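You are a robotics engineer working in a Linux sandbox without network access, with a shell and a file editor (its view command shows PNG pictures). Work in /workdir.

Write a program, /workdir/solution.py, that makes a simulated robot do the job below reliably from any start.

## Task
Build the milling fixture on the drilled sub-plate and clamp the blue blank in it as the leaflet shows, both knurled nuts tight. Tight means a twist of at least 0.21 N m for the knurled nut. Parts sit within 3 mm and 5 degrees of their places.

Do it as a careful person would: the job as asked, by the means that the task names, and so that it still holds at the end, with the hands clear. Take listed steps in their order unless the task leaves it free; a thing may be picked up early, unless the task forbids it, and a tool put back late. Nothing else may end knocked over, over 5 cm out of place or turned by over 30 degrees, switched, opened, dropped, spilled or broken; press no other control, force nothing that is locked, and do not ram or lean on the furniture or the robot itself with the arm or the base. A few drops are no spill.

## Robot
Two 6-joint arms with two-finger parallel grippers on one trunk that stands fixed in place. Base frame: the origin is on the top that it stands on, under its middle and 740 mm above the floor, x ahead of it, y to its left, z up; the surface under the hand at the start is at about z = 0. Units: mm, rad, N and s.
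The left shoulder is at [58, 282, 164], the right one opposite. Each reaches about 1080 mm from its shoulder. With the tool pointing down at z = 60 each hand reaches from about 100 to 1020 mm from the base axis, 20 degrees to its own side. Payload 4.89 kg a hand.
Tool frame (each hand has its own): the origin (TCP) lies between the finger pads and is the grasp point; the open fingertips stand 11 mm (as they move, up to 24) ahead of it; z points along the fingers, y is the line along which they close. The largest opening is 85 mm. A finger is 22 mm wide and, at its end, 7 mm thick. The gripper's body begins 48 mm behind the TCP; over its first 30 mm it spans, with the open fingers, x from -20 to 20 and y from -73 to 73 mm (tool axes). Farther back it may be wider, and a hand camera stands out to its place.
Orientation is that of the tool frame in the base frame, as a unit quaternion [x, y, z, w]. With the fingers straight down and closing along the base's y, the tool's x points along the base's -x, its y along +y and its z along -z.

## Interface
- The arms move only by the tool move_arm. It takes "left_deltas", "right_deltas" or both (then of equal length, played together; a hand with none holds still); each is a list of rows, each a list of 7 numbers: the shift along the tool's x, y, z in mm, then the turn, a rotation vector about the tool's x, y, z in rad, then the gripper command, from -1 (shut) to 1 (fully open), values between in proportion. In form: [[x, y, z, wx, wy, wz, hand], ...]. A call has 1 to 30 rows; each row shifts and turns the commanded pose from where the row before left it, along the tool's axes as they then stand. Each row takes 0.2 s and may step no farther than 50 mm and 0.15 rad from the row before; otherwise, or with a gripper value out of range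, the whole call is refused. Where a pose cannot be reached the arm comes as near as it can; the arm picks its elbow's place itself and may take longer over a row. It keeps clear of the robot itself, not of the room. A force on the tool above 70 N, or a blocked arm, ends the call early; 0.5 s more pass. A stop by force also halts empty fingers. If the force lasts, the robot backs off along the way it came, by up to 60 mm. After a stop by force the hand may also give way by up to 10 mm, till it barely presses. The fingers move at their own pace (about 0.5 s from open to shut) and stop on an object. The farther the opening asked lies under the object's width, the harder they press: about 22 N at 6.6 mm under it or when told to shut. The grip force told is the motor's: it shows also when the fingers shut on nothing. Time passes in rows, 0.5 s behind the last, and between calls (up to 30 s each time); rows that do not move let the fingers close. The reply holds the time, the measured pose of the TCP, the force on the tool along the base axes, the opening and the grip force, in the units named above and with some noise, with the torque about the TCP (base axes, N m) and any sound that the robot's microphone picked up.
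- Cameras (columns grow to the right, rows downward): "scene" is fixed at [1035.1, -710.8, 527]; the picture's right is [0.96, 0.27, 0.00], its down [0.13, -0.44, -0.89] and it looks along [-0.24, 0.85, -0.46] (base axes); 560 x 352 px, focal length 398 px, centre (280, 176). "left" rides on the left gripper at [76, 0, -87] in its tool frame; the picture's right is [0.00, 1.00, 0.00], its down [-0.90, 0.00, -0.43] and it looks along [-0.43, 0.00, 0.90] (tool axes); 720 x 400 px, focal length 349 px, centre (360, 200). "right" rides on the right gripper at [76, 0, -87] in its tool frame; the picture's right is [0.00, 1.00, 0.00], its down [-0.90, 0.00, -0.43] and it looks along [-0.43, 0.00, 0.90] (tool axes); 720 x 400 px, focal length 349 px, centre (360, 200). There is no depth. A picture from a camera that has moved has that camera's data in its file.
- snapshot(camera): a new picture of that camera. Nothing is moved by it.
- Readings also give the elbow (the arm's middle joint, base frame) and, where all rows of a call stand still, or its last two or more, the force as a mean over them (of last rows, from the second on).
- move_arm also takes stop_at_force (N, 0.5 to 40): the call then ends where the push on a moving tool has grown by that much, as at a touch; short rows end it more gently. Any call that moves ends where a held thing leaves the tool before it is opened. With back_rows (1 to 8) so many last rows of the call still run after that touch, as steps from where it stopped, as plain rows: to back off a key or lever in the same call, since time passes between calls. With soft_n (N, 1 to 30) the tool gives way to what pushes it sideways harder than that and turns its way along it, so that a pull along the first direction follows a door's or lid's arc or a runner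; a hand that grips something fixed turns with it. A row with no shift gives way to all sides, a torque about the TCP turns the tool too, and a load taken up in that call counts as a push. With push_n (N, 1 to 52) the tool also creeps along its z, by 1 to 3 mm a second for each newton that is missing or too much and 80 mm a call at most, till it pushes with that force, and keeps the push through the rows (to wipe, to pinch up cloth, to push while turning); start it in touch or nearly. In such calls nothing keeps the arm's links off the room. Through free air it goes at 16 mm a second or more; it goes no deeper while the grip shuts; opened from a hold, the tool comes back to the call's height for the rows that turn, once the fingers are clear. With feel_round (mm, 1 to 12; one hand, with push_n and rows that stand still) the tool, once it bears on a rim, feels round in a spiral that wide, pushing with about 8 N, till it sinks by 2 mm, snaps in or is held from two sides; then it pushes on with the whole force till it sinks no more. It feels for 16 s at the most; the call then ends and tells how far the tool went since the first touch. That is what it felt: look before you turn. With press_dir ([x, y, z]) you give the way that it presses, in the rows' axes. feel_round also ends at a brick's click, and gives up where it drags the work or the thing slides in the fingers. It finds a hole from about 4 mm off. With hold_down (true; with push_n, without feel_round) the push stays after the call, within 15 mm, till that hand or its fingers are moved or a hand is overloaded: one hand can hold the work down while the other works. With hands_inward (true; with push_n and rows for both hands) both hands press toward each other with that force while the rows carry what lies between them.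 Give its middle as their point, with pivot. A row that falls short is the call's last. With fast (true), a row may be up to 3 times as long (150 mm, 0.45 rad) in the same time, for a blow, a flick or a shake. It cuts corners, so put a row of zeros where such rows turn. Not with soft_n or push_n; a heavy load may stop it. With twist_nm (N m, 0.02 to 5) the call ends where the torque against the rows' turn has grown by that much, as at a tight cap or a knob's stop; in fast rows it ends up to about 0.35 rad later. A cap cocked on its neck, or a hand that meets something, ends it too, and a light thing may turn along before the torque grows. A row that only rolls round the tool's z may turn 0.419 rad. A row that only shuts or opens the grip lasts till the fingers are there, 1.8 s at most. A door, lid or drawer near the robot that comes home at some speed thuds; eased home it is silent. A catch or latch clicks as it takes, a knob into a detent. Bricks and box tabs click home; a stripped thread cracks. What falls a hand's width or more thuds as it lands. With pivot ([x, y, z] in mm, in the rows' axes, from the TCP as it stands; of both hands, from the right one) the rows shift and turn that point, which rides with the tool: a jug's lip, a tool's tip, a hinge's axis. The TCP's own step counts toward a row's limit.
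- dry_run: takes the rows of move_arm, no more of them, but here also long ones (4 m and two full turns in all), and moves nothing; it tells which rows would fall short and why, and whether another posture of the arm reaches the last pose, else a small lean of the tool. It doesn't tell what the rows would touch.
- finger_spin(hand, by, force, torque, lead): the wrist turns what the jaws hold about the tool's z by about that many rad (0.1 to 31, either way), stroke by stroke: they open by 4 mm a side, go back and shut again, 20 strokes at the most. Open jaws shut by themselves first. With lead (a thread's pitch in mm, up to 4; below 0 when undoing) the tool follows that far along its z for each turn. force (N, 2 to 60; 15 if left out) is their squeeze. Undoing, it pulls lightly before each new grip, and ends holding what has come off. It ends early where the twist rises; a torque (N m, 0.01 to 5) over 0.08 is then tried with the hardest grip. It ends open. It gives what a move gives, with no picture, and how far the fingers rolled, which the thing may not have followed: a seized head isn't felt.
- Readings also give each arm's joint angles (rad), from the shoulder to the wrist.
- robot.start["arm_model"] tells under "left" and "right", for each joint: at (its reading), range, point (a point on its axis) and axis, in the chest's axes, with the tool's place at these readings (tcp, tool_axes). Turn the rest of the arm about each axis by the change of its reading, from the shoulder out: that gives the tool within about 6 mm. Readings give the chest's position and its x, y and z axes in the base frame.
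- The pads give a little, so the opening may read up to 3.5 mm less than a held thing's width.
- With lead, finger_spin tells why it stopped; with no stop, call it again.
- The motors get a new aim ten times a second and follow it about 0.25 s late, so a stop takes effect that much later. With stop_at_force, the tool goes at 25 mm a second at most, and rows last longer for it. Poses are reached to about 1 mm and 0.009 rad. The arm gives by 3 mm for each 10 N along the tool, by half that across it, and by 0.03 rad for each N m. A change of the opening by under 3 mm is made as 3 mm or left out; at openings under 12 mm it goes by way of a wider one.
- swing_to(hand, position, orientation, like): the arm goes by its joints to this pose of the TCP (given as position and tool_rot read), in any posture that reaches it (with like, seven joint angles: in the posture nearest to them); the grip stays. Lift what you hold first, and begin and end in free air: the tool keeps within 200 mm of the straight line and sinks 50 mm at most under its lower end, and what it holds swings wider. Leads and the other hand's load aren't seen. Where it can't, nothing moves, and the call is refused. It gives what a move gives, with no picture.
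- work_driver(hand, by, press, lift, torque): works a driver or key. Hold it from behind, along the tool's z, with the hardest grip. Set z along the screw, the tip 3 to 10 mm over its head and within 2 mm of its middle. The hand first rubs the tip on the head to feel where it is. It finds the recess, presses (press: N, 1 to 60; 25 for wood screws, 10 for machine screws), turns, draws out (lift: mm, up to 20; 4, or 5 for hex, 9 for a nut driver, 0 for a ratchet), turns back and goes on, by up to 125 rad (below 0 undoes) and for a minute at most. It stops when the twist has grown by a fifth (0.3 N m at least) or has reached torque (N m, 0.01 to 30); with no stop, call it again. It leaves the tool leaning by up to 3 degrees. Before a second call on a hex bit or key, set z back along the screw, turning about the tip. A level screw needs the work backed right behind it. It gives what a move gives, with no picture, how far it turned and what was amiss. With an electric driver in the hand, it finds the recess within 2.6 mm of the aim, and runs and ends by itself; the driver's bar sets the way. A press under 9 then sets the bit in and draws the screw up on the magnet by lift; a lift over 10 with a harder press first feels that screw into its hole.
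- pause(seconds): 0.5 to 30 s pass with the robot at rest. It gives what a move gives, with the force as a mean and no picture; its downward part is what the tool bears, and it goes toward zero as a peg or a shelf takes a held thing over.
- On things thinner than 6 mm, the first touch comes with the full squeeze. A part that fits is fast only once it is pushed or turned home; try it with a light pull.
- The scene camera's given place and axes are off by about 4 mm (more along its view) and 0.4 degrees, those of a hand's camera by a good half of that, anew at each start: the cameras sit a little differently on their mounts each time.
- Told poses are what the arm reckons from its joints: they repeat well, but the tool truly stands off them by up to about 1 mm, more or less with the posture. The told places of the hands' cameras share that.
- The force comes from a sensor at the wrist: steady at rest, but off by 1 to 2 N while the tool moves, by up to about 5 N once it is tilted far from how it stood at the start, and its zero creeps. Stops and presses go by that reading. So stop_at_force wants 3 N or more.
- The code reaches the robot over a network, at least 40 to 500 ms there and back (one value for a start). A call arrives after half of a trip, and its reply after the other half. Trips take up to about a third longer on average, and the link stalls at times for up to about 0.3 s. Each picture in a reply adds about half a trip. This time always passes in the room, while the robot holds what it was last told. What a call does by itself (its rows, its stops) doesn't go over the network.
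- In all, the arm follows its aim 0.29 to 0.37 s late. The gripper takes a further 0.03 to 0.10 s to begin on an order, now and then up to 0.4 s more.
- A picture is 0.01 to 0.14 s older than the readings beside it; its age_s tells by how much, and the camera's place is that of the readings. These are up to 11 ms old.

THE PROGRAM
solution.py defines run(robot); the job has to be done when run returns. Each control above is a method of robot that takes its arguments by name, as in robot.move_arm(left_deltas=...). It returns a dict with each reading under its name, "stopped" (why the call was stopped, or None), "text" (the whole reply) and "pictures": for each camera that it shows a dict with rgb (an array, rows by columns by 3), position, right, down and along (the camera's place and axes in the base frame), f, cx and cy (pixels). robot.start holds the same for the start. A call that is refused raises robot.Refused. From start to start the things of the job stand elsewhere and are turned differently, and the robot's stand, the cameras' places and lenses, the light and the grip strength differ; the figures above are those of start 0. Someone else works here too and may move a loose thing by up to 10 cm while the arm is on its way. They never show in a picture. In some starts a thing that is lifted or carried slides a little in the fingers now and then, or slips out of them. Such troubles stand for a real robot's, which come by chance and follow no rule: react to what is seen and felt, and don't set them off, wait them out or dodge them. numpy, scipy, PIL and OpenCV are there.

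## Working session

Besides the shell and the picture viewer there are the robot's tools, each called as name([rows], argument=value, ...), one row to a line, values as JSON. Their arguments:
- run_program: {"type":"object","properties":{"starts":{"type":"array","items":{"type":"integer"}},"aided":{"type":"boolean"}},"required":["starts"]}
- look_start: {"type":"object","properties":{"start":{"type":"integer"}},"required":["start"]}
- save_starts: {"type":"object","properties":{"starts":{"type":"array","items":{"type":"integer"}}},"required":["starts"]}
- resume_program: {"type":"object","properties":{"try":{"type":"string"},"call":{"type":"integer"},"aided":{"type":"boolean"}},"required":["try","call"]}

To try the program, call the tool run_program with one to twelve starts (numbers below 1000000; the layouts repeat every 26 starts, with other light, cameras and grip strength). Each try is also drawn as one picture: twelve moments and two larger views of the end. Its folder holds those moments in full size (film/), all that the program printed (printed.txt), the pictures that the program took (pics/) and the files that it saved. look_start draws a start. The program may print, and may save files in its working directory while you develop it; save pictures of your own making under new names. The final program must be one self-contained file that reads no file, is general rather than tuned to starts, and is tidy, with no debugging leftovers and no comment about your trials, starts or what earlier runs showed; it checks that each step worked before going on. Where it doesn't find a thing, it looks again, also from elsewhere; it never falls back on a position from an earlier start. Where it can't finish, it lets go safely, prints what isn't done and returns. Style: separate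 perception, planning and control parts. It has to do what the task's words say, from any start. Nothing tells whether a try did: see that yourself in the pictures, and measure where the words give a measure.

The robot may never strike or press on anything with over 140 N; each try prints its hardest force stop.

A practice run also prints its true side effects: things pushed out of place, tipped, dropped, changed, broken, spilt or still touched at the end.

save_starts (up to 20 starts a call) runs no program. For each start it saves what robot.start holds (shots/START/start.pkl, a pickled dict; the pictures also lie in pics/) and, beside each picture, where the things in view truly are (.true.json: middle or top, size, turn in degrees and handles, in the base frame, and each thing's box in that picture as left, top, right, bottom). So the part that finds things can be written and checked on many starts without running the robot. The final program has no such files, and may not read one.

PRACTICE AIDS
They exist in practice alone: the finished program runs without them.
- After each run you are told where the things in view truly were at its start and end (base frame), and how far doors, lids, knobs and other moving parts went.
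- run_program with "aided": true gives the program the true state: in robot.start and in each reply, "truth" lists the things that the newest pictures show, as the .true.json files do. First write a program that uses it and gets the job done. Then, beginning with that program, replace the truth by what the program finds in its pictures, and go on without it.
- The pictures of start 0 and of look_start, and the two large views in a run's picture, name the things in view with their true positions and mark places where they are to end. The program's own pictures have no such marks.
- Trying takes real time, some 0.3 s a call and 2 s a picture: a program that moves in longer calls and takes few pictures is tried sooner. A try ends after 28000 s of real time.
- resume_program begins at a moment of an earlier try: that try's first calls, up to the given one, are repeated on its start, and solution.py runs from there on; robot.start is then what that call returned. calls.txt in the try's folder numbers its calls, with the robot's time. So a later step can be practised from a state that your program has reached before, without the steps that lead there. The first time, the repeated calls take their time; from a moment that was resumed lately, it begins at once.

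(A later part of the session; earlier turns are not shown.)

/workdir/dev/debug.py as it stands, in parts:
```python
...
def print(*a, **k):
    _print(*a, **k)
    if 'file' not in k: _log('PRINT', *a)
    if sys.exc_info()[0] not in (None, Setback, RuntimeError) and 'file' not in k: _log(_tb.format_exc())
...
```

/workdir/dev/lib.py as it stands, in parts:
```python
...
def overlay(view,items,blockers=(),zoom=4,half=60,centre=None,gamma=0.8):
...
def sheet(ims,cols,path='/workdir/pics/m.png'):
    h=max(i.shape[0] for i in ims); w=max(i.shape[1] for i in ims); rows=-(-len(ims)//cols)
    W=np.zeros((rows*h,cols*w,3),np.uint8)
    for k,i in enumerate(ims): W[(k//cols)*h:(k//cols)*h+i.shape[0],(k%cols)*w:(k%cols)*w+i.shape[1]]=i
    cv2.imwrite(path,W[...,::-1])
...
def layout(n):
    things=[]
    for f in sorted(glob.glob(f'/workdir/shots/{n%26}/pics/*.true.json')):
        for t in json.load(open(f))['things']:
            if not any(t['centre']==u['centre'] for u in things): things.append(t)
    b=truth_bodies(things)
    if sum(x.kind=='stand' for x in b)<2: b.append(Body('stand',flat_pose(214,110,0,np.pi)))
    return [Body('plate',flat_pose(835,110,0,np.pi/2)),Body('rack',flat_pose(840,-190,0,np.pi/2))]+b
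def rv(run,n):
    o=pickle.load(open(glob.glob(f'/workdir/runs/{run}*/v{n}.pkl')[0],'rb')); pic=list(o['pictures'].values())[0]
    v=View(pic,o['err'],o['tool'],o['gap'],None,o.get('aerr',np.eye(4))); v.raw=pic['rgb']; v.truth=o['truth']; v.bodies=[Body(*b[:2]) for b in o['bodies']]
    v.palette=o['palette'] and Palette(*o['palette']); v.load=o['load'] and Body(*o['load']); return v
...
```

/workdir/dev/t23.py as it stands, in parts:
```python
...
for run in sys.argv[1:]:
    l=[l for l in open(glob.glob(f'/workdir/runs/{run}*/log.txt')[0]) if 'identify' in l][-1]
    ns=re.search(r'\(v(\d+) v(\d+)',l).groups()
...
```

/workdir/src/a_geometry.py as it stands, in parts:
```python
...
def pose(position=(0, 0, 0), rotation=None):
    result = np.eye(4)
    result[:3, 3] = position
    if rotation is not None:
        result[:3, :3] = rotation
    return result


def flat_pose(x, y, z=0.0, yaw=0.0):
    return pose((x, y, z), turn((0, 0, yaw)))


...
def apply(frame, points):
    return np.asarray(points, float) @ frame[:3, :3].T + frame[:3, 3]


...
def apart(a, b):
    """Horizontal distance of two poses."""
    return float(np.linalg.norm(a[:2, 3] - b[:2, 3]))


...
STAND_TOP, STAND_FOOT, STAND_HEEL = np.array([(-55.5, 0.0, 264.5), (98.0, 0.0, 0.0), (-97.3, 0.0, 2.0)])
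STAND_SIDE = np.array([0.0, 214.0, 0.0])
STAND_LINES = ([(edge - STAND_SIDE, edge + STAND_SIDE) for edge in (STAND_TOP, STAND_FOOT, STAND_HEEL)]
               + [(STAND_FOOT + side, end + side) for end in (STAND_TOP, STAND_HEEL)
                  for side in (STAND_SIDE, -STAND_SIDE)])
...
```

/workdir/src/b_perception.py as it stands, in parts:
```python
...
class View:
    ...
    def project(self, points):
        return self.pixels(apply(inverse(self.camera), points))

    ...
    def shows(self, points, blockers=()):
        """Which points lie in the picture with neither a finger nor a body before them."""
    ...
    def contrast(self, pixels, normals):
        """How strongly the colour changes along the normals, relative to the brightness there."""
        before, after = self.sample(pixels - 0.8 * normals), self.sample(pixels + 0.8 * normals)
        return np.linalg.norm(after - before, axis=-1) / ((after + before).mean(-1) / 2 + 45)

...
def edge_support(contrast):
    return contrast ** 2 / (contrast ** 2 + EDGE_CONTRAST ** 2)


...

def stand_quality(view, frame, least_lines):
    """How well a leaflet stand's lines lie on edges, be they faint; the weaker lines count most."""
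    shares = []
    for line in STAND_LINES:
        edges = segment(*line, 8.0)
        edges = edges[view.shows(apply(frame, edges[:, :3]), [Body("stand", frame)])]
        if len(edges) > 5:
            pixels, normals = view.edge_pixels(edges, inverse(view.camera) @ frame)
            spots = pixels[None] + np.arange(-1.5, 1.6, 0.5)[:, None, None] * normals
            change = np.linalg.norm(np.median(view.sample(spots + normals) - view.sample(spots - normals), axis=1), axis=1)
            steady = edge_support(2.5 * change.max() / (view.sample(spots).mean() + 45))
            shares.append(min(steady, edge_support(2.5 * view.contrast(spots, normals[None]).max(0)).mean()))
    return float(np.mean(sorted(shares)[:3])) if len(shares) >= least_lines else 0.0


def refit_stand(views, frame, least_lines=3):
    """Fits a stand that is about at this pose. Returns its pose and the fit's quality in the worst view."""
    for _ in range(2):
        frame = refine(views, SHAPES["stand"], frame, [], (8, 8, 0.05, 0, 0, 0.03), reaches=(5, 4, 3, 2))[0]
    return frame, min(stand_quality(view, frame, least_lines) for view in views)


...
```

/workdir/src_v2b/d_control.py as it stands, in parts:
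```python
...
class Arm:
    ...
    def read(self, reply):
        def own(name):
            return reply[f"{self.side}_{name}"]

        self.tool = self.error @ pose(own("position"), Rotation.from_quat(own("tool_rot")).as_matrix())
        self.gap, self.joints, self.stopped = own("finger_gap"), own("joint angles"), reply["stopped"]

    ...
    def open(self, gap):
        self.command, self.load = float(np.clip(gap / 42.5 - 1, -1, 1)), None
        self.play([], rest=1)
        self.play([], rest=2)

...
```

run_program(starts=[130,131,132,133,134,135,136,137,138,139,140,142], aided=true)

```text
start 130: the simulator could not run this start; take another

start 131: the program ran to its end; ended at 831 s after 354 calls; force stops 0; side effects: sample leaflet was pushed out of place; picture: runs/026_start131/film.png
truly, at the start (base frame, mm): heel post middle [815.0, -256.0, 34.0], turned -180.0 degrees; heel post middle [815.0, -212.0, 34.0], turned -180.0 degrees; locating pin middle [815.0, -168.0, 26.0], turned -180.0 degrees; locating pin middle [815.0, -124.0, 26.0], turned -180.0 degrees; rest button middle [865.0, -256.0, 18.0], turned -180.0 degrees; rest button middle [865.0, -212.0, 18.0], turned -180.0 degrees; rest button middle [865.0, -168.0, 18.0], turned -180.0 degrees; milling blank middle [973.0, 156.0, 12.0], turned 102.0 degrees; strap clamp middle [706.0, 395.0, 6.0], turned 58.0 degrees; thick washer middle [934.0, 335.0, 4.0], turned 163.0 degrees; strap clamp middle [723.0, 273.0, 6.0], turned 85.0 degrees; thick washer middle [981.0, 397.0, 4.0], turned 173.0 degrees; knurled nut middle [825.0, 389.0, 9.0], turned 167.0 degrees; knurled nut middle [829.0, 442.0, 9.0], turned -173.0 degrees; leaflet middle [565.0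, 113.0, 133.0], turned 91.0 degrees; leaflet middle [214.0, 110.0, 133.0], turned -90.0 degrees
truly, at the end (base frame, mm): heel post middle [815.0, -256.0, 34.0], turned -180.0 degrees; heel post middle [815.0, -212.0, 34.0], turned -180.0 degrees; locating pin middle [815.0, -168.0, 26.0], turned -180.0 degrees; locating pin middle [815.0, -124.0, 26.0], turned -180.0 degrees; rest button middle [865.0, -256.0, 18.0], turned -180.0 degrees; rest button middle [865.0, -212.0, 18.0], turned -180.0 degrees; rest button middle [865.0, -168.0, 18.0], turned -180.0 degrees; milling blank middle [973.0, 156.0, 12.0], turned 102.0 degrees; strap clamp middle [746.0, 421.0, 6.0], turned -180.0 degrees; thick washer middle [785.0, 341.0, 4.0], turned 142.0 degrees; strap clamp middle [723.0, 273.0, 6.0], turned 85.0 degrees; thick washer middle [981.0, 397.0, 4.0], turned 173.0 degrees; knurled nut middle [824.0, 382.0, 9.0], turned 134.0 degrees; knurled nut middle [829.0, 442.0, 9.0], turned -173.0 degrees
truly, parts that move: brown mailer tuck flap turns from 90 (shut) to 0 (open) degrees: -0 at the start, -0 to -0 on the way, -0 at the end
Trying again: the strap is not where it was.
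Done: the fixture is built and both nuts are tight.

start 132: the program ran to its end; ended at 2160 s after 795 calls; force stops 0; side effects: none; picture: runs/026_start132/film.png
truly, at the start (base frame, mm): heel post middle [815.0, -256.0, 34.0], turned -180.0 degrees; heel post middle [815.0, -212.0, 34.0], turned -180.0 degrees; locating pin middle [815.0, -168.0, 26.0], turned -180.0 degrees; locating pin middle [815.0, -124.0, 26.0], turned -180.0 degrees; rest button middle [865.0, -256.0, 18.0], turned -180.0 degrees; rest button middle [865.0, -212.0, 18.0], turned -180.0 degrees; rest button middle [865.0, -168.0, 18.0], turned -180.0 degrees; milling blank middle [1019.0, 117.0, 12.0], turned 89.0 degrees; strap clamp middle [611.0, 284.0, 6.0], turned 53.0 degrees; thick washer middle [981.0, 224.0, 4.0], turned 170.0 degrees; strap clamp middle [816.0, 387.0, 6.0], turned 95.0 degrees; thick washer middle [964.0, 386.0, 4.0], turned 155.0 degrees; knurled nut middle [942.0, 329.0, 9.0], turned -172.0 degrees; knurled nut middle [983.0, 442.0, 9.0], turned -144.0 degrees; leaflet middle [550.0, -20.0, 133.0], turned 78.0 degrees
truly, at the end (base frame, mm): heel post middle [835.0, -18.0, 40.0], turned -60.0 degrees; heel post middle [873.0, 239.0, 34.0], turned 84.0 degrees; rest button middle [819.0, 52.0, 24.0], turned 46.0 degrees; milling blank middle [835.0, 110.0, 48.0], turned 90.0 degrees; strap clamp middle [835.0, 13.0, 66.0], turned -89.0 degrees; thick washer middle [835.0, 18.0, 76.0], turned 178.0 degrees; strap clamp middle [835.0, 207.0, 61.0], turned 89.0 degrees; thick washer middle [835.0, 202.0, 72.0], turned 160.0 degrees; knurled nut middle [835.0, 18.0, 89.0], turned 121.0 degrees; knurled nut middle [835.0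, 202.0, 87.0], turned -71.0 degrees
truly, parts that move: brown mailer tuck flap turns from 90 (shut) to 0 (open) degrees: -0 at the start, -0 to -0 on the way, -0 at the end
Trying again: CHAOS drop.
Trying again: CHAOS drop.
Trying again: the strap is not where it was.
Trying again: CHAOS drop.
Trying again: CHAOS drop.
Done: the fixture is built and both nuts are tight.

start 133: the program ran to its end; ended at 2421 s after 1047 calls; force stops 0; side effects: sample leaflet was pushed out of place; picture: runs/026_start133/film.png
truly, at the start (base frame, mm): heel post middle [815.0, -256.0, 34.0], turned -180.0 degrees; heel post middle [815.0, -212.0, 34.0], turned -180.0 degrees; locating pin middle [815.0, -168.0, 26.0], turned -180.0 degrees; locating pin middle [815.0, -124.0, 26.0], turned -180.0 degrees; rest button middle [865.0, -256.0, 18.0], turned -180.0 degrees; rest button middle [865.0, -212.0, 18.0], turned -180.0 degrees; rest button middle [865.0, -168.0, 18.0], turned -180.0 degrees; milling blank middle [1003.0, 89.0, 12.0], turned 79.0 degrees; strap clamp middle [734.0, 387.0, 6.0], turned 105.0 degrees; thick washer middle [867.0, 330.0, 4.0], turned -165.0 degrees; strap clamp middle [797.0, 420.0, 6.0], turned 97.0 degrees; thick washer middle [937.0, 317.0, 4.0], turned 176.0 degrees; knurled nut middle [959.0, 250.0, 9.0], turned -144.0 degrees; knurled nut middle [971.0, 429.0, 9.0], turned -178.0 degrees; leaflet middle [574.0, 6.0, 133.0], turned 72.0 degrees; leaflet middle [214.0, 110.0, 133.0], turned -90.0 degrees
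truly, at the end (base frame, mm): heel post middle [835.0, -18.0, 40.0], turned 136.0 degrees; heel post middle [835.0, 238.0, 40.0], turned -115.0 degrees; milling blank middle [835.0, 110.0, 48.0], turned 90.0 degrees; strap clamp middle [836.0, 13.0, 66.0], turned -90.0 degrees; thick washer middle [835.0, 18.0, 76.0], turned 165.0 degrees; strap clamp middle [835.0, 207.0, 66.0], turned 90.0 degrees; knurled nut middle [835.0, 18.0, 89.0], turned 154.0 degrees; knurled nut middle [835.0, 202.0, 89.0], turned 121.0 degrees
truly, parts that move: brown mailer lid turns from 90 (shut) to 0 (open) degrees: -0 at the start, -0 to -0 on the way, -0 at the end; brown mailer tuck flap turns from 90 (shut) to 0 (open) degrees: -0 at the start, -0 to -0 on the way, -0 at the end
ts way: stopped in row 18 (left hand): the arm was blocked (upper arm on something outside); the commanded pose is now the measured one.
Trying again: the left arm was stopped on its way: stopped in row 15 (left hand): the arm was blocked (upper arm on something outside); the commanded pose is now the measured one.
Trying again: the left arm was stopped on its way: stopped in row 9 (left hand): the arm was blocked (upper arm on something outside); the commanded pose is now the measured one.
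Trying again: the left arm was stopped on its way: stopped in row 16 (left hand): the arm was blocked (upper arm on something outside); the commanded pose is now the measured one.
Setback: a pin could not be put in its place.
Trying again: the left arm was stopped on its way: stopped in row 11 (left hand): the arm was blocked (upper arm on something outside); the commanded pose is now the measured one.
Trying again: the left arm was stopped on its way: stopped in row 14 (left hand): the arm was blocked (upper arm on something outside); the commanded pose is now the measured one.
Trying again: the fingers missed the pin.
Trying again: CHAOS drop.
Trying again: the left arm was stopped on its way: stopped in row 3 (left hand): the arm was blocked (upper arm on something outside); the commanded pose is now the measured one.
Trying again: the left arm was stopped on its way: stopped in row 4 (left hand): the arm was blocked (upper arm on something outside); the commanded pose is now the measured one.
Trying again: the left arm was stopped on its way: stopped in row 5 (left hand): the arm was blocked (upper arm on something outside); the commanded pose is now the measured one.
Trying again: the left arm was stopped on its way: stopped in row 5 (left hand): the arm was blocked (upper arm on something outside); the commanded pose is now the measured one.
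Trying again: the left arm was stopped on its way: stopped in row 5 (left hand): the arm was blocked (upper arm on something outside); the commanded pose is now the measured one.
Trying again: the left arm was stopped on its way: stopped in row 5 (left hand): the arm was blocked (upper arm on something outside); the commanded pose is now the measured one.
Trying again: the left arm was stopped on its way: stopped in row 6 (left hand): the held thing left the tool; the commanded pose is now the measured one.
Trying again: CHAOS drop.
Trying again: the nut is not where it was.
Done: the fixture is built and both nuts are tight.

start 134: the program ran to its end; ended at 2101 s after 770 calls; force stops 0; side effects: none; picture: runs/026_start134/film.png
truly, at the start (base frame, mm): heel post middle [815.0, -256.0, 34.0], turned -180.0 degrees; heel post middle [815.0, -212.0, 34.0], turned -180.0 degrees; locating pin middle [815.0, -168.0, 26.0], turned -180.0 degrees; locating pin middle [815.0, -124.0, 26.0], turned -180.0 degrees; rest button middle [865.0, -256.0, 18.0], turned -180.0 degrees; rest button middle [865.0, -212.0, 18.0], turned -180.0 degrees; rest button middle [865.0, -168.0, 18.0], turned -180.0 degrees; milling blank middle [951.0, 30.0, 12.0], turned 93.0 degrees; strap clamp middle [743.0, 327.0, 6.0], turned 68.0 degrees; thick washer middle [969.0, 312.0, 4.0], turned 158.0 degrees; strap clamp middle [824.0, 360.0, 6.0], turned 114.0 degrees; thick washer middle [913.0, 304.0, 4.0], turned -159.0 degrees; knurled nut middle [931.0, 366.0, 9.0], turned 170.0 degrees; knurled nut middle [1032.0, 332.0, 9.0], turned -174.0 degrees; leaflet middle [551.0, 34.0, 133.0], turned 107.0 degrees; calculator middle [500.0, 580.0, 10.0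], turned 76.0 degrees
truly, at the end (base frame, mm): heel post middle [835.0, -18.0, 40.0], turned -120.0 degrees; heel post middle [835.0, 238.0, 40.0], turned -148.0 degrees; rest button middle [819.0, 52.0, 24.0], turned -180.0 degrees; milling blank middle [835.0, 109.0, 48.0], turned 90.0 degrees; strap clamp middle [835.0, 13.0, 66.0], turned -90.0 degrees; thick washer middle [836.0, 202.0, 76.0], turned 158.0 degrees; strap clamp middle [835.0, 207.0, 66.0], turned 90.0 degrees; thick washer middle [836.0, 18.0, 76.0], turned -175.0 degrees; knurled nut middle [835.0, 202.0, 89.0], turned 111.0 degrees; knurled nut middle [835.0, 18.0, 89.0], turned -24.0 degrees
Trying again: CHAOS drop.
Trying again: CHAOS drop.
Trying again: CHAOS drop.
Trying again: CHAOS drop.
Trying again: the nut is not where it was.
Done: the fixture is built and both nuts are tight.

start 135: the program ran to its end; ended at 1593 s after 612 calls; force stops 0; side effects: none; picture: runs/026_start135/film.png
truly, at the start (base frame, mm): heel post middle [815.0, -256.0, 34.0], turned -180.0 degrees; heel post middle [815.0, -212.0, 34.0], turned -180.0 degrees; locating pin middle [815.0, -168.0, 26.0], turned -180.0 degrees; locating pin middle [815.0, -124.0, 26.0], turned -180.0 degrees; rest button middle [865.0, -256.0, 18.0], turned -180.0 degrees; rest button middle [865.0, -212.0, 18.0], turned -180.0 degrees; rest button middle [865.0, -168.0, 18.0], turned -180.0 degrees; milling blank middle [963.0, 129.0, 12.0], turned 106.0 degrees; strap clamp middle [758.0, 391.0, 6.0], turned 104.0 degrees; thick washer middle [952.0, 254.0, 4.0], turned -175.0 degrees; strap clamp middle [829.0, 362.0, 6.0], turned 90.0 degrees; thick washer middle [876.0, 332.0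, 4.0], turned 144.0 degrees; knurled nut middle [948.0, 334.0, 9.0], turned 145.0 degrees; knurled nut middle [1035.0, 398.0, 9.0], turned 178.0 degrees; leaflet middle [576.0, 22.0, 133.0], turned 77.0 degrees
truly, at the end (base frame, mm): heel post middle [835.0, -18.0, 40.0], turned -58.0 degrees; heel post middle [835.0, 238.0, 40.0], turned -180.0 degrees; rest button middle [819.0, 52.0, 24.0], turned 61.0 degrees; milling blank middle [835.0, 109.0, 48.0], turned 90.0 degrees; strap clamp middle [835.0, 207.0, 66.0], turned 90.0 degrees; thick washer middle [835.0, 18.0, 76.0], turned 172.0 degrees; strap clamp middle [835.0, 13.0, 66.0], turned -90.0 degrees; thick washer middle [835.0, 202.0, 76.0], turned 144.0 degrees; knurled nut middle [835.0, 18.0, 89.0], turned 36.0 degrees; knurled nut middle [835.0, 202.0, 89.0], turned -30.0 degrees
truly, parts that move: brown mailer tuck flap turns from 90 (shut) to 0 (open) degrees: -0 at the start, -0 to -0 on the way, -0 at the end
Trying again: CHAOS drop.
Trying again: the strap is not where it was.
Trying again: CHAOS drop.
Trying again: CHAOS drop.
Done: the fixture is built and both nuts are tight.

start 136: the program ran to its end; ended at 758 s after 333 calls; force stops 0; side effects: sample leaflet was pushed out of place; picture: runs/026_start136/film.png
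truly, at the start (base frame, mm): heel post middle [815.0, -256.0, 34.0], turned -180.0 degrees; heel post middle [815.0, -212.0, 34.0], turned -180.0 degrees; locating pin middle [815.0, -168.0, 26.0], turned -180.0 degrees; locating pin middle [815.0, -124.0, 26.0], turned -180.0 degrees; rest button middle [865.0, -256.0, 18.0], turned -180.0 degrees; rest button middle [865.0, -212.0, 18.0], turned -180.0 degrees; rest button middle [865.0, -168.0, 18.0], turned -180.0 degrees; milling blank middle [985.0, 13.0, 12.0], turned 128.0 degrees; strap clamp middle [744.0, 370.0, 6.0], turned 98.0 degrees; thick washer middle [800.0, 318.0, 4.0], turned 161.0 degrees; strap clamp middle [801.0, 395.0, 6.0], turned 100.0 degrees; thick washer middle [893.0, 402.0, 4.0], turned -142.0 degrees; knurled nut middle [939.0, 331.0, 9.0], turned 166.0 degrees; knurled nut middle [957.0, 438.0, 9.0], turned -175.0 degrees; leaflet middle [515.0, 18.0, 133.0], turned 82.0 degrees
truly, at the end (base frame, mm): heel post middle [815.0, -256.0, 34.0], turned -180.0 degrees; heel post middle [815.0, -212.0, 34.0], turned -180.0 degrees; locating pin middle [815.0, -168.0, 26.0], turned -180.0 degrees; locating pin middle [815.0, -124.0, 26.0], turned -180.0 degrees; rest button middle [865.0, -256.0, 18.0], turned -180.0 degrees; rest button middle [865.0, -212.0, 18.0], turned -180.0 degrees; rest button middle [865.0, -168.0, 18.0], turned -180.0 degrees; milling blank middle [985.0, 13.0, 12.0], turned 128.0 degrees; strap clamp middle [705.0, 360.0, 6.0], turned -180.0 degrees; thick washer middle [846.0, 320.0, 4.0], turned 132.0 degrees; strap clamp middle [801.0, 395.0, 6.0], turned 100.0 degrees; thick washer middle [893.0, 402.0, 4.0], turned -142.0 degrees; knurled nut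 middle [726.0, 280.0, 9.0], turned 150.0 degrees; knurled nut middle [957.0, 438.0, 9.0], turned -175.0 degrees
Done: the fixture is built and both nuts are tight.

start 137: the program ran to its end; ended at 1883 s after 781 calls; force stops 0; side effects: none; picture: runs/026_start137/film.png
truly, at the start (base frame, mm): heel post middle [815.0, -256.0, 34.0], turned -180.0 degrees; heel post middle [815.0, -212.0, 34.0], turned -180.0 degrees; locating pin middle [815.0, -168.0, 26.0], turned -180.0 degrees; locating pin middle [815.0, -124.0, 26.0], turned -180.0 degrees; rest button middle [865.0, -256.0, 18.0], turned -180.0 degrees; rest button middle [865.0, -212.0, 18.0], turned -180.0 degrees; rest button middle [865.0, -168.0, 18.0], turned -180.0 degrees; milling blank middle [960.0, 73.0, 12.0], turned 97.0 degrees; strap clamp middle [627.0, 344.0, 6.0], turned 99.0 degrees; thick washer middle [953.0, 317.0, 4.0], turned -172.0 degrees; strap clamp middle [741.0, 301.0, 6.0], turned 82.0 degrees; thick washer middle [980.0, 391.0, 4.0], turned -142.0 degrees; knurled nut middle [965.0, 257.0, 9.0], turned 179.0 degrees; knurled nut middle [818.0, 453.0, 9.0], turned 163.0 degrees; leaflet middle [620.0, -17.0, 133.0], turned 88.0 degrees; calculator middle [500.0, 580.0, 10.0], turned 76.0 degrees
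truly, at the end (base frame, mm): heel post middle [835.0, -18.0, 40.0], turned -59.0 degrees; heel post middle [835.0, 238.0, 40.0], turned -103.0 degrees; rest button middle [819.0, 52.0, 24.0], turned 166.0 degrees; milling blank middle [835.0, 110.0, 48.0], turned 93.0 degrees; strap clamp middle [835.0, 207.0, 66.0], turned 91.0 degrees; thick washer middle [835.0, 18.0, 76.0], turned 174.0 degrees; strap clamp middle [835.0, 13.0, 66.0], turned -90.0 degrees; thick washer middle [835.0, 202.0, 76.0], turned -168.0 degrees; knurled nut middle [835.0, 18.0, 89.0], turned -174.0 degrees; knurled nut middle [835.0, 202.0, 89.0], turned 106.0 degrees
Trying again: the left arm was stopped on its way: stopped in row 10 (left hand): the held thing left the tool; the commanded pose is now the measured one.
Trying again: CHAOS drop.
Trying again: the left arm was stopped on its way: stopped in row 4 (left hand): the held thing left the tool; the commanded pose is now the measured one.
Trying again: CHAOS drop.
Trying again: CHAOS drop.
Trying again: the left arm was stopped on its way: stopped in row 11 (left hand): the held thing left the tool; the commanded pose is now the measured one.
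Trying again: CHAOS drop.
Done: the fixture is built and both nuts are tight.

start 138: the program ran to its end; ended at 1665 s after 693 calls; force stops 0; side effects: none; picture: runs/026_start138/film.png
truly, at the start (base frame, mm): heel post middle [815.0, -256.0, 34.0], turned -180.0 degrees; heel post middle [815.0, -212.0, 34.0], turned -180.0 degrees; locating pin middle [815.0, -168.0, 26.0], turned -180.0 degrees; locating pin middle [815.0, -124.0, 26.0], turned -180.0 degrees; rest button middle [865.0, -256.0, 18.0], turned -180.0 degrees; rest button middle [865.0, -212.0, 18.0], turned -180.0 degrees; rest button middle [865.0, -168.0, 18.0], turned -180.0 degrees; milling blank middle [1001.0, 38.0, 12.0], turned 80.0 degrees; strap clamp middle [740.0, 361.0, 6.0], turned 75.0 degrees; thick washer middle [886.0, 357.0, 4.0], turned -150.0 degrees; strap clamp middle [823.0, 364.0, 6.0], turned 78.0 degrees; thick washer middle [941.0, 423.0, 4.0], turned 165.0 degrees; knurled nut middle [942.0, 314.0, 9.0], turned -177.0 degrees; knurled nut middle [988.0, 400.0, 9.0], turned -177.0 degrees; leaflet middle [580.0, 209.0, 133.0], turned 84.0 degrees
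truly, at the end (base frame, mm): heel post middle [835.0, -18.0, 40.0], turned -120.0 degrees; heel post middle [835.0, 238.0, 40.0], turned 150.0 degrees; rest button middle [819.0, 52.0, 24.0], turned 61.0 degrees; milling blank middle [836.0, 111.0, 48.0], turned 90.0 degrees; strap clamp middle [835.0, 207.0, 66.0], turned 90.0 degrees; thick washer middle [835.0, 18.0, 76.0], turned -164.0 degrees; strap clamp middle [835.0, 13.0, 66.0], turned -89.0 degrees; thick washer middle [835.0, 202.0, 76.0], turned 141.0 degrees; knurled nut middle [835.0, 18.0, 89.0], turned 20.0 degrees; knurled nut middle [835.0, 202.0, 89.0], turned 141.0 degrees; leaflet middle [577.0, 214.0, 133.0], turned 85.0 degrees
truly, parts that move: brown mailer tuck flap turns from 90 (shut) to 0 (open) degrees: -0 at the start, -0 to -0 on the way, -0 at the end
Trying again: CHAOS drop.
Trying again: CHAOS drop.
Trying again: the nut is not where it was.
Trying again: CHAOS drop.
Done: the fixture is built and both nuts are tight.

start 139: the program ran to its end; ended at 703 s after 299 calls; force stops 0; side effects: sample leaflet was pushed out of place; picture: runs/026_start139/film.png
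truly, at the start (base frame, mm): heel post middle [815.0, -256.0, 34.0], turned -180.0 degrees; heel post middle [815.0, -212.0, 34.0], turned -180.0 degrees; locating pin middle [815.0, -168.0, 26.0], turned -180.0 degrees; locating pin middle [815.0, -124.0, 26.0], turned -180.0 degrees; rest button middle [865.0, -256.0, 18.0], turned -180.0 degrees; rest button middle [865.0, -212.0, 18.0], turned -180.0 degrees; rest button middle [865.0, -168.0, 18.0], turned -180.0 degrees; milling blank middle [1011.0, 159.0, 12.0], turned 109.0 degrees; strap clamp middle [735.0, 345.0, 6.0], turned 102.0 degrees; thick washer middle [806.0, 307.0, 4.0], turned 164.0 degrees; strap clamp middle [824.0, 393.0, 6.0], turned 97.0 degrees; thick washer middle [910.0, 401.0, 4.0], turned -177.0 degrees; knurled nut middle [965.0, 327.0, 9.0], turned 166.0 degrees; knurled nut middle [900.0, 461.0, 9.0], turned 165.0 degrees; leaflet middle [543.0, 19.0, 133.0], turned 99.0 degrees; calculator middle [500.0, 580.0, 10.0], turned 76.0 degrees
truly, at the end (base frame, mm): heel post middle [815.0, -256.0, 34.0], turned -180.0 degrees; heel post middle [815.0, -212.0, 34.0], turned -180.0 degrees; locating pin middle [815.0, -168.0, 26.0], turned -180.0 degrees; locating pin middle [815.0, -124.0, 26.0], turned -180.0 degrees; rest button middle [865.0, -256.0, 18.0], turned -180.0 degrees; rest button middle [865.0, -212.0, 18.0], turned -180.0 degrees; rest button middle [865.0, -168.0, 18.0], turned -180.0 degrees; milling blank middle [1011.0, 159.0, 12.0], turned 109.0 degrees; strap clamp middle [744.0, 340.0, 6.0], turned 180.0 degrees; thick washer middle [866.0, 319.0, 4.0], turned 168.0 degrees; strap clamp middle [824.0, 393.0, 6.0], turned 97.0 degrees; thick washer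 middle [910.0, 401.0, 4.0], turned -177.0 degrees; knurled nut middle [965.0, 327.0, 9.0], turned 166.0 degrees; knurled nut middle [765.0, 400.0, 9.0], turned -165.0 degrees
Done: the fixture is built and both nuts are tight.

start 140: the program ran to its end; ended at 2044 s after 872 calls; force stops 0; side effects: none; picture: runs/026_start140/film.png
truly, at the start (base frame, mm): heel post middle [815.0, -256.0, 34.0], turned -180.0 degrees; heel post middle [815.0, -212.0, 34.0], turned -180.0 degrees; locating pin middle [815.0, -168.0, 26.0], turned -180.0 degrees; locating pin middle [815.0, -124.0, 26.0], turned -180.0 degrees; rest button middle [865.0, -256.0, 18.0], turned -180.0 degrees; rest button middle [865.0, -212.0, 18.0], turned -180.0 degrees; rest button middle [865.0, -168.0, 18.0], turned -180.0 degrees; milling blank middle [967.0, 17.0, 12.0], turned 92.0 degrees; strap clamp middle [753.0, 384.0, 6.0], turned 76.0 degrees; thick washer middle [927.0, 302.0, 4.0], turned 149.0 degrees; strap clamp middle [815.0, 335.0, 6.0], turned 90.0 degrees; thick washer middle [858.0, 356.0, 4.0], turned 157.0 degrees; knurled nut middle [979.0, 287.0, 9.0], turned -150.0 degrees; knurled nut middle [859.0, 464.0, 9.0], turned -178.0 degrees; leaflet middle [624.0, 82.0, 133.0], turned 85.0 degrees; calculator middle [500.0, 580.0, 10.0], turned 76.0 degrees
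truly, at the end (base frame, mm): heel post middle [835.0, -18.0, 40.0], turned 55.0 degrees; heel post middle [835.0, 238.0, 40.0], turned 179.0 degrees; rest button middle [819.0, 52.0, 24.0], turned -180.0 degrees; milling blank middle [835.0, 110.0, 48.0], turned 90.0 degrees; strap clamp middle [835.0, 207.0, 66.0], turned 90.0 degrees; thick washer middle [835.0, 18.0, 76.0], turned 44.0 degrees; strap clamp middle [835.0, 14.0, 66.0], turned -91.0 degrees; thick washer middle [834.0, 202.0, 76.0], turned 163.0 degrees; knurled nut middle [835.0, 18.0, 89.0], turned 82.0 degrees; knurled nut middle [835.0, 202.0, 89.0], turned 120.0 degrees
Trying again: the right arm was stopped on its way: stopped in row 9 (right hand): the held thing left the tool; the commanded pose is now the measured one.
Trying again: the post has slipped out of the fingers.
Trying again: CHAOS drop.
Trying again: CHAOS drop.
Trying again: the strap is not where it was.
Trying again: CHAOS drop.
Trying again: CHAOS drop.
Done: the fixture is built and both nuts are tight.

start 142: the program ran to its end; ended at 1626 s after 651 calls; force stops 0; side effects: none; picture: runs/026_start142/film.png
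truly, at the start (base frame, mm): heel post middle [815.0, -256.0, 34.0], turned -180.0 degrees; heel post middle [815.0, -212.0, 34.0], turned -180.0 degrees; locating pin middle [815.0, -168.0, 26.0], turned -180.0 degrees; locating pin middle [815.0, -124.0, 26.0], turned -180.0 degrees; rest button middle [865.0, -256.0, 18.0], turned -180.0 degrees; rest button middle [865.0, -212.0, 18.0], turned -180.0 degrees; rest button middle [865.0, -168.0, 18.0], turned -180.0 degrees; milling blank middle [996.0, 49.0, 12.0], turned 111.0 degrees; strap clamp middle [702.0, 396.0, 6.0], turned 96.0 degrees; thick washer middle [945.0, 253.0, 4.0], turned 151.0 degrees; strap clamp middle [779.0, 412.0, 6.0], turned 64.0 degrees; thick washer middle [879.0, 374.0, 4.0], turned 169.0 degrees; knurled nut middle [1043.0, 327.0, 9.0], turned 177.0 degrees; knurled nut middle [960.0, 341.0, 9.0], turned 151.0 degrees; leaflet middle [551.0, 127.0, 133.0], turned 87.0 degrees; leaflet middle [214.0, 110.0, 133.0], turned -90.0 degrees
truly, at the end (base frame, mm): heel post middle [835.0, -18.0, 40.0], turned -119.0 degrees; heel post middle [835.0, 238.0, 40.0], turned 175.0 degrees; rest button middle [819.0, 52.0, 24.0], turned 45.0 degrees; milling blank middle [835.0, 109.0, 48.0], turned 90.0 degrees; strap clamp middle [835.0, 207.0, 66.0], turned 90.0 degrees; thick washer middle [835.0, 17.0, 76.0], turned -29.0 degrees; strap clamp middle [836.0, 13.0, 66.0], turned -90.0 degrees; thick washer middle [835.0, 202.0, 76.0], turned 168.0 degrees; knurled nut middle [835.0, 202.0, 89.0], turned -23.0 degrees; knurled nut middle [835.0, 18.0, 89.0], turned 68.0 degrees
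truly, parts that move: brown mailer tuck flap turns from 90 (shut) to 0 (open) degrees: -0 at the start, -0 to -0 on the way, -0 at the end
Trying again: CHAOS drop.
Trying again: CHAOS drop.
Trying again: CHAOS drop.
Trying again: CHAOS drop.
Done: the fixture is built and both nuts are tight.
```

```bash
cd /workdir && W=200 dev/lg 026_start133 | grep -E "stand|blocked" | head -14; echo; W=220 dev/lg 026_start132 | grep -n -E "post" | head -40
```

```text
[9 15] find_stand v2 (plate[829.5 113.3 0. ]y89.8) => stand[568.8 7.5 -0. ]y-18.0 
[12 18] find_stand v3 (plate[829.5 113.3 0. ]y89.8) => None 
[12 18] survey_stand => (stand[568.8 7.5 -0. ]y-18.0 (v2 v3)) 1.5s
[15 23] find_stand v4 (plate[829.5 113.3 0. ]y89.8 stand[568.8 7.5 -0. ]y-18.0) => stand[208.8 -36.6 -0. ]y-179.8 
[18 26] find_stand v5 (plate[829.5 113.3 0. ]y89.8 stand[568.8 7.5 -0. ]y-18.0) => stand[207.7 108. -0. ]y179.8 
[18 26] survey_stand => (stand[208.8 -36.6 -0. ]y-179.8 (v4 v5)) 1.7s
[259 478] > slide_once stand[572.2 5.3 -0. ]y-18.1 [572.2 -95. -0. ]y-18.1
[311 577] {} [848.3, 144.0, 116.7] f [-1.7, -1.2, 0.5] tq [0.09, -0.16, 0.14] gap 18.0 the left upper arm leant on something, up to 74 N stops so far: 1 STOP 16 the arm was blocked (upper arm on somet
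[311 577] !! grasp the left arm was stopped on its way: STOP 16 the arm was blocked (upper arm on something outside)
[311 577] PRINT Trying again: the left arm was stopped on its way: STOP 16 the arm was blocked (upper arm on something outside)
[313 586] {} [854.7, 164.8, 148.7] f [-1.1, -0.6, 1.0] tq [0.06, -0.12, 0.11] gap 18.0 the left upper arm leant on something, up to 77 N stops so far: 2 STOP 11 the arm was blocked (upper arm on somet
[313 586] !! grasp the left arm was stopped on its way: STOP 11 the arm was blocked (upper arm on something outside)
[313 586] PRINT Trying again: the left arm was stopped on its way: STOP 11 the arm was blocked (upper arm on something outside)
[315 593] {} [858.6, 177.6, 168.2] f [-1.5, -0.6, 0.3] tq [-0.02, -0.15, 0.14] gap 18.0 the left upper arm leant on something, up to 76 N stops so far: 3 STOP 7 the arm was blocked (upper arm on somet

13:[55 92] find_pegs => (post[814.8 -211. 18. ]y90.3 post[815.1 -254.8 18. ]y90.3 pin[814.2 -123. 18. ]y90.3 pin[814.4 -167. 18. ]y90.3 button[865.4 -255. 18. ]y90.3 button[865.2 -211. 18. ]y90.3 button[864.9 -166.5 18. ]y9
88:[263 506] > grasp post[814.8 -211. 18. ]y90.3 M(carry left c11.5 w20 lean -53>-52 tip[-7.5 0. 18.2] to [833.6 238.6 24. ]y75.4 slide2)
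89:[267 514] locate v43 post [814.8 -211. 18. ]y75.3 => ([814.6 -211.3 18. ]y75.3 0.58) TRUTH [815.0, -212.0, 34.0] y-180.0 t0 z[6.0, 61.0] 
92:[276 529] CHAOS drop post 10 25
93:[277 534] SLID post tool [-62.8 -14.8 27.4] base [18.4 12.1 -66.5] tilt 90 at [820.0, 53.0, 46.0]
103:[296 558] identify => ([826.2 72.3 45.3]y68.5t90.0 0.47) (v45 v46 v47)post mid[820.3 57.5 45.3]TRUTH [820.0, 53.0, 46.0] y158.0 t90 z[34.0, 57.0] 3.8s
105:[296 558] > grasp post[826.2 72.3 45.3]y68.5t90.0 M(carry left c12.0 w20 lean -8>-8 tip[-7. 0. 24.4] to [761. 320. 10.]y0.0t90.0)
106:[300 594] locate v48 post [826.2 72.3 45.3]y68.5t90.0 => ([827.7 72.4 45.2]y66.5t90.0 0.40) TRUTH [820.0, 53.0, 46.0] y158.0 t90 z[34.0, 57.0] 
109:[313 616] find_held v49 post[-23.5 0. 14.6]y0.0t82.5 => ([-23.2 1.1 14.9]y-0.0t83.3 0.39) world [761. 320.5 23.8]y10.5t89.3TRUTH [741.0, 320.0, 25.0] y90.0 t90 z[13.0, 36.0] 
111:[320 626] locate v50 post [761. 320. 10.]y0.0t90.0 => ([760.6 319.4 10. ]y179.3t90.0 0.43) TRUTH [741.0, 319.0, 10.0] y90.0 t90 z[-2.0, 21.0] 
113:[320 626] > grasp post[760.6 319.4 10. ]y179.3t90.0 M(carry left c7.2 w20 lean 38>-52 tip[-1.7 0. 16.4] to [833.6 238.6 24. ]y75.4)
114:[322 631] locate v51 post [760.6 319.4 10. ]y179.3t90.0 => ([758.8 319.4 10. ]y169.3t90.0 0.44) TRUTH [741.0, 319.0, 10.0] y90.0 t90 z[-2.0, 21.0] 
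117:[333 651] find_held v52 post[-13.8 0. 33. ]y180.0t127.5 => ([-13.3 0.9 33.1]y-179.9t127.7 0.56) world [833.6 239.2 48.3]y75.1t0.2TRUTH [833.0, 238.0, 66.0] y155.0 t179 z[39.0, 94.0] 
120:[342 664] locate v53 post [833.6 238.6 24. ]y75.4 => ([833.8 238.7 24. ]y75.4 0.58) TRUTH [834.0, 238.0, 45.0] y156.0 t180 z[17.0, 72.0] 
122:[342 664] > grasp post[815.1 -254.8 18. ]y90.3 M(carry right c5.4 w20 lean -15>-15 tip[-3.1 0. 12.4] to [835.4 -17.4 24. ]y-134.6)
123:[347 675] locate v54 post [815.1 -254.8 18. ]y105.3 => ([815.5 -255.9 18. ]y105.3 0.70) TRUTH [815.0, -256.0, 34.0] y-180.0 t0 z[6.0, 61.0] 
126:[359 702] find_held v55 post[-7. 0. 35.7]y180.0t165.0 => ([-7. -0.4 35.8]y-180.0t164.3 0.64) world [834.8 -17.5 46.3]y-134.8t0.7TRUTH [835.0, -18.0, 63.0] y-60.0 t1 z[35.0, 90.0] 
128:[367 714] locate v56 post [835.4 -17.4 24. ]y-134.6 => ([835. -17. 24.]y-134.6 0.52) TRUTH [835.0, -18.0, 40.0] y-60.0 t0 z[12.0, 67.0] 
```

```bash
cd /workdir && export OMP_NUM_THREADS=1 && cat > /tmp/a.py <<'E'
exec(open('/workdir/dev/lib.py').read())
ims=[]
for n,at in ((45,(820,53,46)),(46,(820,53,46)),(47,(820,53,46)),(48,(820,53,46)),(50,(741,319,10)),(51,(741,319,10)),(52,(833,238,66)),(53,(834,238,45)),(55,(835,-18,63)),(56,(835,-18,42))):
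    v=rv('026_start132',n); c=v.project(np.array(at,float)); d=np.linalg.norm(v.eye-at); h=int(40*v.f/d)
    im=overlay(v,[],centre=c,half=h,zoom=140/h); ims.append(cv2.resize(im,(280,280)))
sheet(ims,5)
ims=[overlay(v,[('stand',f)],zoom=1,half=(360,200),centre=(360,200),gamma=1) for v,f in ((rv('026_start133',4),flat_pose(208.8,-36.6,0,np.pi)),(rv('026_start133',5),flat_pose(208.8,-36.6,0,np.pi)))]
sheet(ims,2,'/workdir/pics/n.png')
E
python3 /tmp/a.py
```

```text
(no output)
```

View /workdir/pics/m.png

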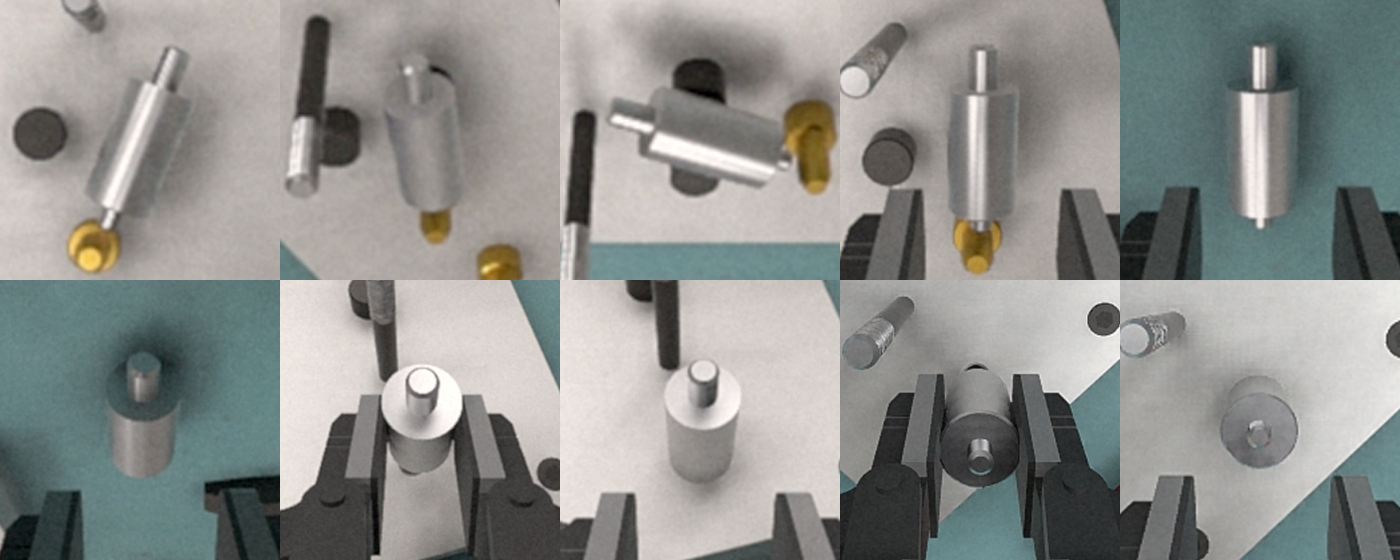

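View /workdir/pics/n.png

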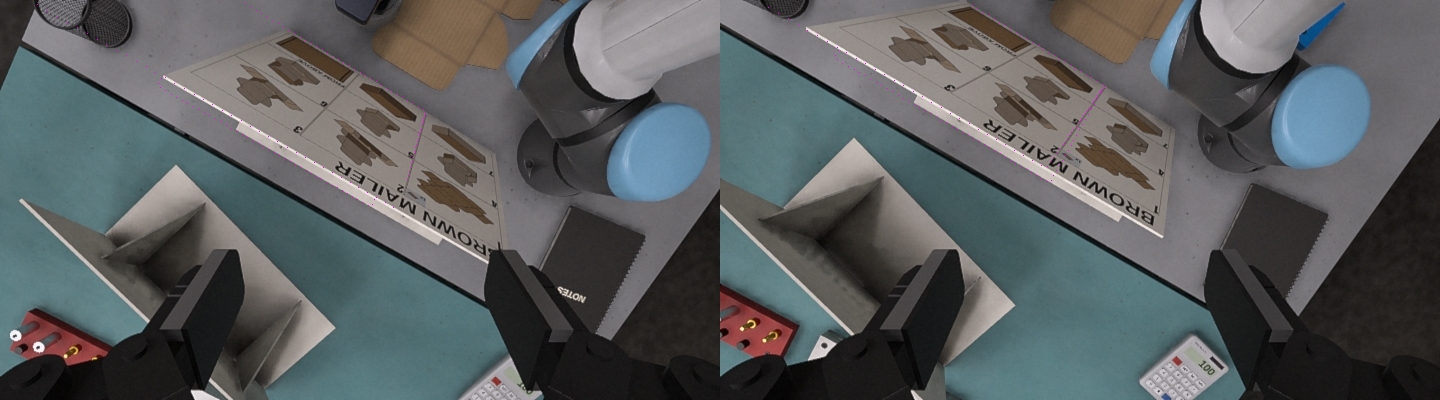

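```bash
cd /workdir && export OMP_NUM_THREADS=1 && cat > /tmp/a.py <<'E'
exec(open('/workdir/dev/lib.py').read())
import re,inspect,os
src=open('/workdir/src/b_perception.py').read(); s=src[src.index('def stand_quality'):src.index('def refit_stand')]
s=s.replace('stand_quality','stand_shares').replace(', least_lines','').replace('for line in STAND_LINES','for k,line in enumerate(STAND_LINES)').replace('shares.append(min(steady, edge_support(2.5 * view.contrast(spots, normals[None]).max(0)).mean()))','shares.append((k,min(steady, edge_support(2.5 * view.contrast(spots, normals[None]).max(0)).mean())))')
s=s[:s.index('    return float')]+'    return shares\n'; exec(s)
rows=[]
for run in sorted(glob.glob('/workdir/runs/02[456]_*')):
    if not os.path.exists(run+'/log.txt'): continue
    log=open(run+'/log.txt').read(); name=os.path.basename(run)
    true=[b for b in layout(int(name.split('start')[1])) if b.kind=='stand']
    for n in map(int,re.findall(r'find_stand v(\d+)',log)):
        if n>9: continue
        v=rv(name,n)
        for b in true:
            if v.shows(apply(b.pose,STAND_TOP+np.outer((-0.8,0.8),STAND_SIDE))).all():
                f,q=refit_stand([v],b.pose); sh=stand_shares(v,f)
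                wrong=[]
                for d in (-145,-70,-30,30,70,145):
                    g,qq=refit_stand([v],b.pose@pose((0,d,0))); 
                    if apart(g,f)>20: wrong.append((qq,min([x for _,x in stand_shares(v,g)] or [0]),sorted([x for k,x in stand_shares(v,g) if k>2] or [0])))
                print(name[4:],n,int(b.pose[0,3]),f'err{apart(f,b.pose):.0f} q{q:.2f}',' '.join(f'{k}:{x:.1f}' for k,x in sh),'| wrong q',f'{max(w[0] for w in wrong):.2f} min {max(w[1] for w in wrong):.2f} side {max(np.mean(w[2]) for w in wrong):.2f}',flush=True)
E
python3 /tmp/a.py > /tmp/o.txt; wc -l /tmp/o.txt; awk 'NR%2==0' /tmp/o.txt | head -42
```

```text
86 /tmp/o.txt
start78 3 214 err3 q0.78 0:1.0 1:1.0 2:1.0 3:0.6 4:0.8 | wrong q 0.60 min 0.27 side 0.57
start79 3 214 err3 q0.82 0:1.0 1:1.0 2:1.0 3:0.7 4:0.8 | wrong q 0.48 min 0.07 side 0.48
start80 4 214 err1 q0.85 0:0.9 1:0.9 2:1.0 3:0.8 4:0.8 | wrong q 0.54 min 0.25 side 0.52
start81 3 214 err6 q0.59 0:1.0 1:1.0 2:1.0 3:0.1 4:0.7 | wrong q 0.47 min 0.12 side 0.46
start82 3 214 err2 q0.63 0:1.0 1:0.9 2:1.0 3:0.4 4:0.6 | wrong q 0.58 min 0.28 side 0.57
start83 3 214 err2 q0.94 0:1.0 1:1.0 2:1.0 3:0.9 4:1.0 | wrong q 0.50 min 0.19 side 0.49
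start84 3 214 err5 q0.68 0:1.0 1:1.0 2:1.0 3:0.1 4:0.9 | wrong q 0.50 min 0.13 side 0.49
start85 3 214 err1 q0.69 0:1.0 1:1.0 2:1.0 3:0.7 4:0.4 | wrong q 0.50 min 0.20 side 0.51
start86 3 214 err8 q0.63 0:1.0 1:0.9 2:1.0 3:0.2 4:0.8 | wrong q 0.60 min 0.30 side 0.59
start87 3 214 err1 q0.90 0:1.0 1:1.0 2:1.0 3:0.8 4:0.9 | wrong q 0.56 min 0.21 side 0.55
start88 3 214 err4 q0.64 0:1.0 1:1.0 2:1.0 3:0.0 4:0.9 | wrong q 0.51 min 0.24 side 0.50
start90 3 214 err0 q0.84 0:1.0 1:1.0 2:1.0 3:0.7 4:0.9 | wrong q 0.58 min 0.31 side 0.59
start104 3 214 err2 q0.94 0:1.0 1:1.0 2:1.0 3:0.9 4:0.9 | wrong q 0.52 min 0.15 side 0.49
start105 3 214 err3 q0.80 0:1.0 1:1.0 2:1.0 3:0.7 4:0.8 | wrong q 0.57 min 0.21 side 0.55
start106 3 214 err4 q0.62 0:1.0 1:1.0 2:1.0 3:0.1 4:0.8 | wrong q 0.47 min 0.16 side 0.48
start107 3 214 err7 q0.05 0:0.0 1:0.3 2:0.1 3:0.0 4:0.0 | wrong q 0.10 min 0.04 side 0.45
start108 3 214 err3 q0.66 0:0.9 1:1.0 2:1.0 3:0.1 4:0.9 | wrong q 0.54 min 0.22 side 0.53
start109 3 214 err4 q0.63 0:1.0 1:0.9 2:1.0 3:0.9 4:0.1 | wrong q 0.50 min 0.19 side 0.49
start110 4 214 err1 q0.66 0:0.9 1:0.9 2:1.0 3:0.2 4:0.9 | wrong q 0.49 min 0.15 side 0.49
start111 3 214 err1 q0.47 0:0.9 1:0.9 2:1.0 3:0.5 4:0.0 | wrong q 0.59 min 0.23 side 0.47
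start112 3 214 err3 q0.62 0:1.0 1:0.9 2:1.0 3:0.3 4:0.6 | wrong q 0.61 min 0.31 side 0.59
start113 3 214 err1 q0.71 0:0.9 1:1.0 2:1.0 3:0.2 4:1.0 | wrong q 0.52 min 0.18 side 0.53
start114 3 214 err7 q0.80 0:1.0 1:1.0 2:1.0 3:0.5 4:0.9 | wrong q 0.70 min 0.62 side 0.75
start116 3 214 err3 q0.49 0:1.0 1:0.9 2:1.0 3:0.4 4:0.2 | wrong q 0.60 min 0.37 side 0.60
start131 4 214 err3 q0.68 0:0.9 1:1.0 2:1.0 3:0.2 4:0.9 | wrong q 0.77 min 0.71 side 0.95
start132 2 550 err6 q0.90 0:1.0 1:1.0 2:1.0 3:1.0 4:1.0 5:1.0 6:0.7 | wrong q 0.55 min 0.11 side 0.55
start132 5 214 err7 q0.71 0:1.0 1:1.0 2:1.0 3:0.3 4:0.8 | wrong q 0.62 min 0.22 side 0.54
start133 4 214 err6 q0.60 0:1.0 1:0.9 2:1.0 3:0.1 4:0.8 | wrong q 0.77 min 0.68 side 0.93
start134 2 551 err2 q0.99 0:1.0 1:1.0 2:1.0 3:1.0 4:1.0 | wrong q 0.56 min 0.07 side 0.43
start134 4 214 err2 q0.78 0:1.0 1:1.0 2:1.0 3:0.6 4:0.8 | wrong q 0.79 min 0.70 side 0.92
start135 2 576 err5 q0.99 0:1.0 1:1.0 2:1.0 5:1.0 6:1.0 | wrong q 0.57 min 0.16 side 0.47
start135 5 214 err7 q0.75 0:1.0 1:1.0 2:1.0 3:0.4 4:0.9 | wrong q 0.61 min 0.13 side 0.53
start136 4 515 err6 q0.99 0:1.0 2:1.0 5:1.0 6:1.0 | wrong q 0.51 min 0.13 side 0.33
start136 5 214 err3 q0.65 0:1.0 1:0.9 2:1.0 3:0.4 4:0.6 | wrong q 0.65 min 0.40 side 0.67
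start137 4 214 err2 q0.89 0:1.0 1:1.0 2:1.0 3:0.9 4:0.9 | wrong q 0.77 min 0.68 side 0.92
start138 2 580 err3 q0.97 0:1.0 1:1.0 2:1.0 3:1.0 4:1.0 5:0.9 6:1.0 | wrong q 0.73 min 0.60 side 0.66
start138 4 214 err5 q0.86 0:0.9 1:1.0 2:1.0 3:0.8 4:0.9 | wrong q 0.80 min 0.72 side 0.96
start139 2 543 err7 q0.98 0:1.0 1:1.0 2:1.0 3:1.0 4:1.0 5:1.0 6:1.0 | wrong q 0.51 min 0.20 side 0.51
start139 4 214 err3 q0.65 0:1.0 1:0.9 2:1.0 3:0.2 4:0.8 | wrong q 0.76 min 0.69 side 0.92
start140 2 624 err10 q0.88 0:1.0 2:1.0 5:0.7 6:1.0 | wrong q 0.58 min 0.14 side 0.42
start140 4 214 err3 q0.70 0:1.0 1:1.0 2:1.0 3:0.2 4:0.9 | wrong q 0.81 min 0.73 side 0.92
start142 2 551 err2 q0.99 0:1.0 1:1.0 2:1.0 3:1.0 4:1.0 5:1.0 6:1.0 | wrong q 0.23 min 0.02 side 0.31
```

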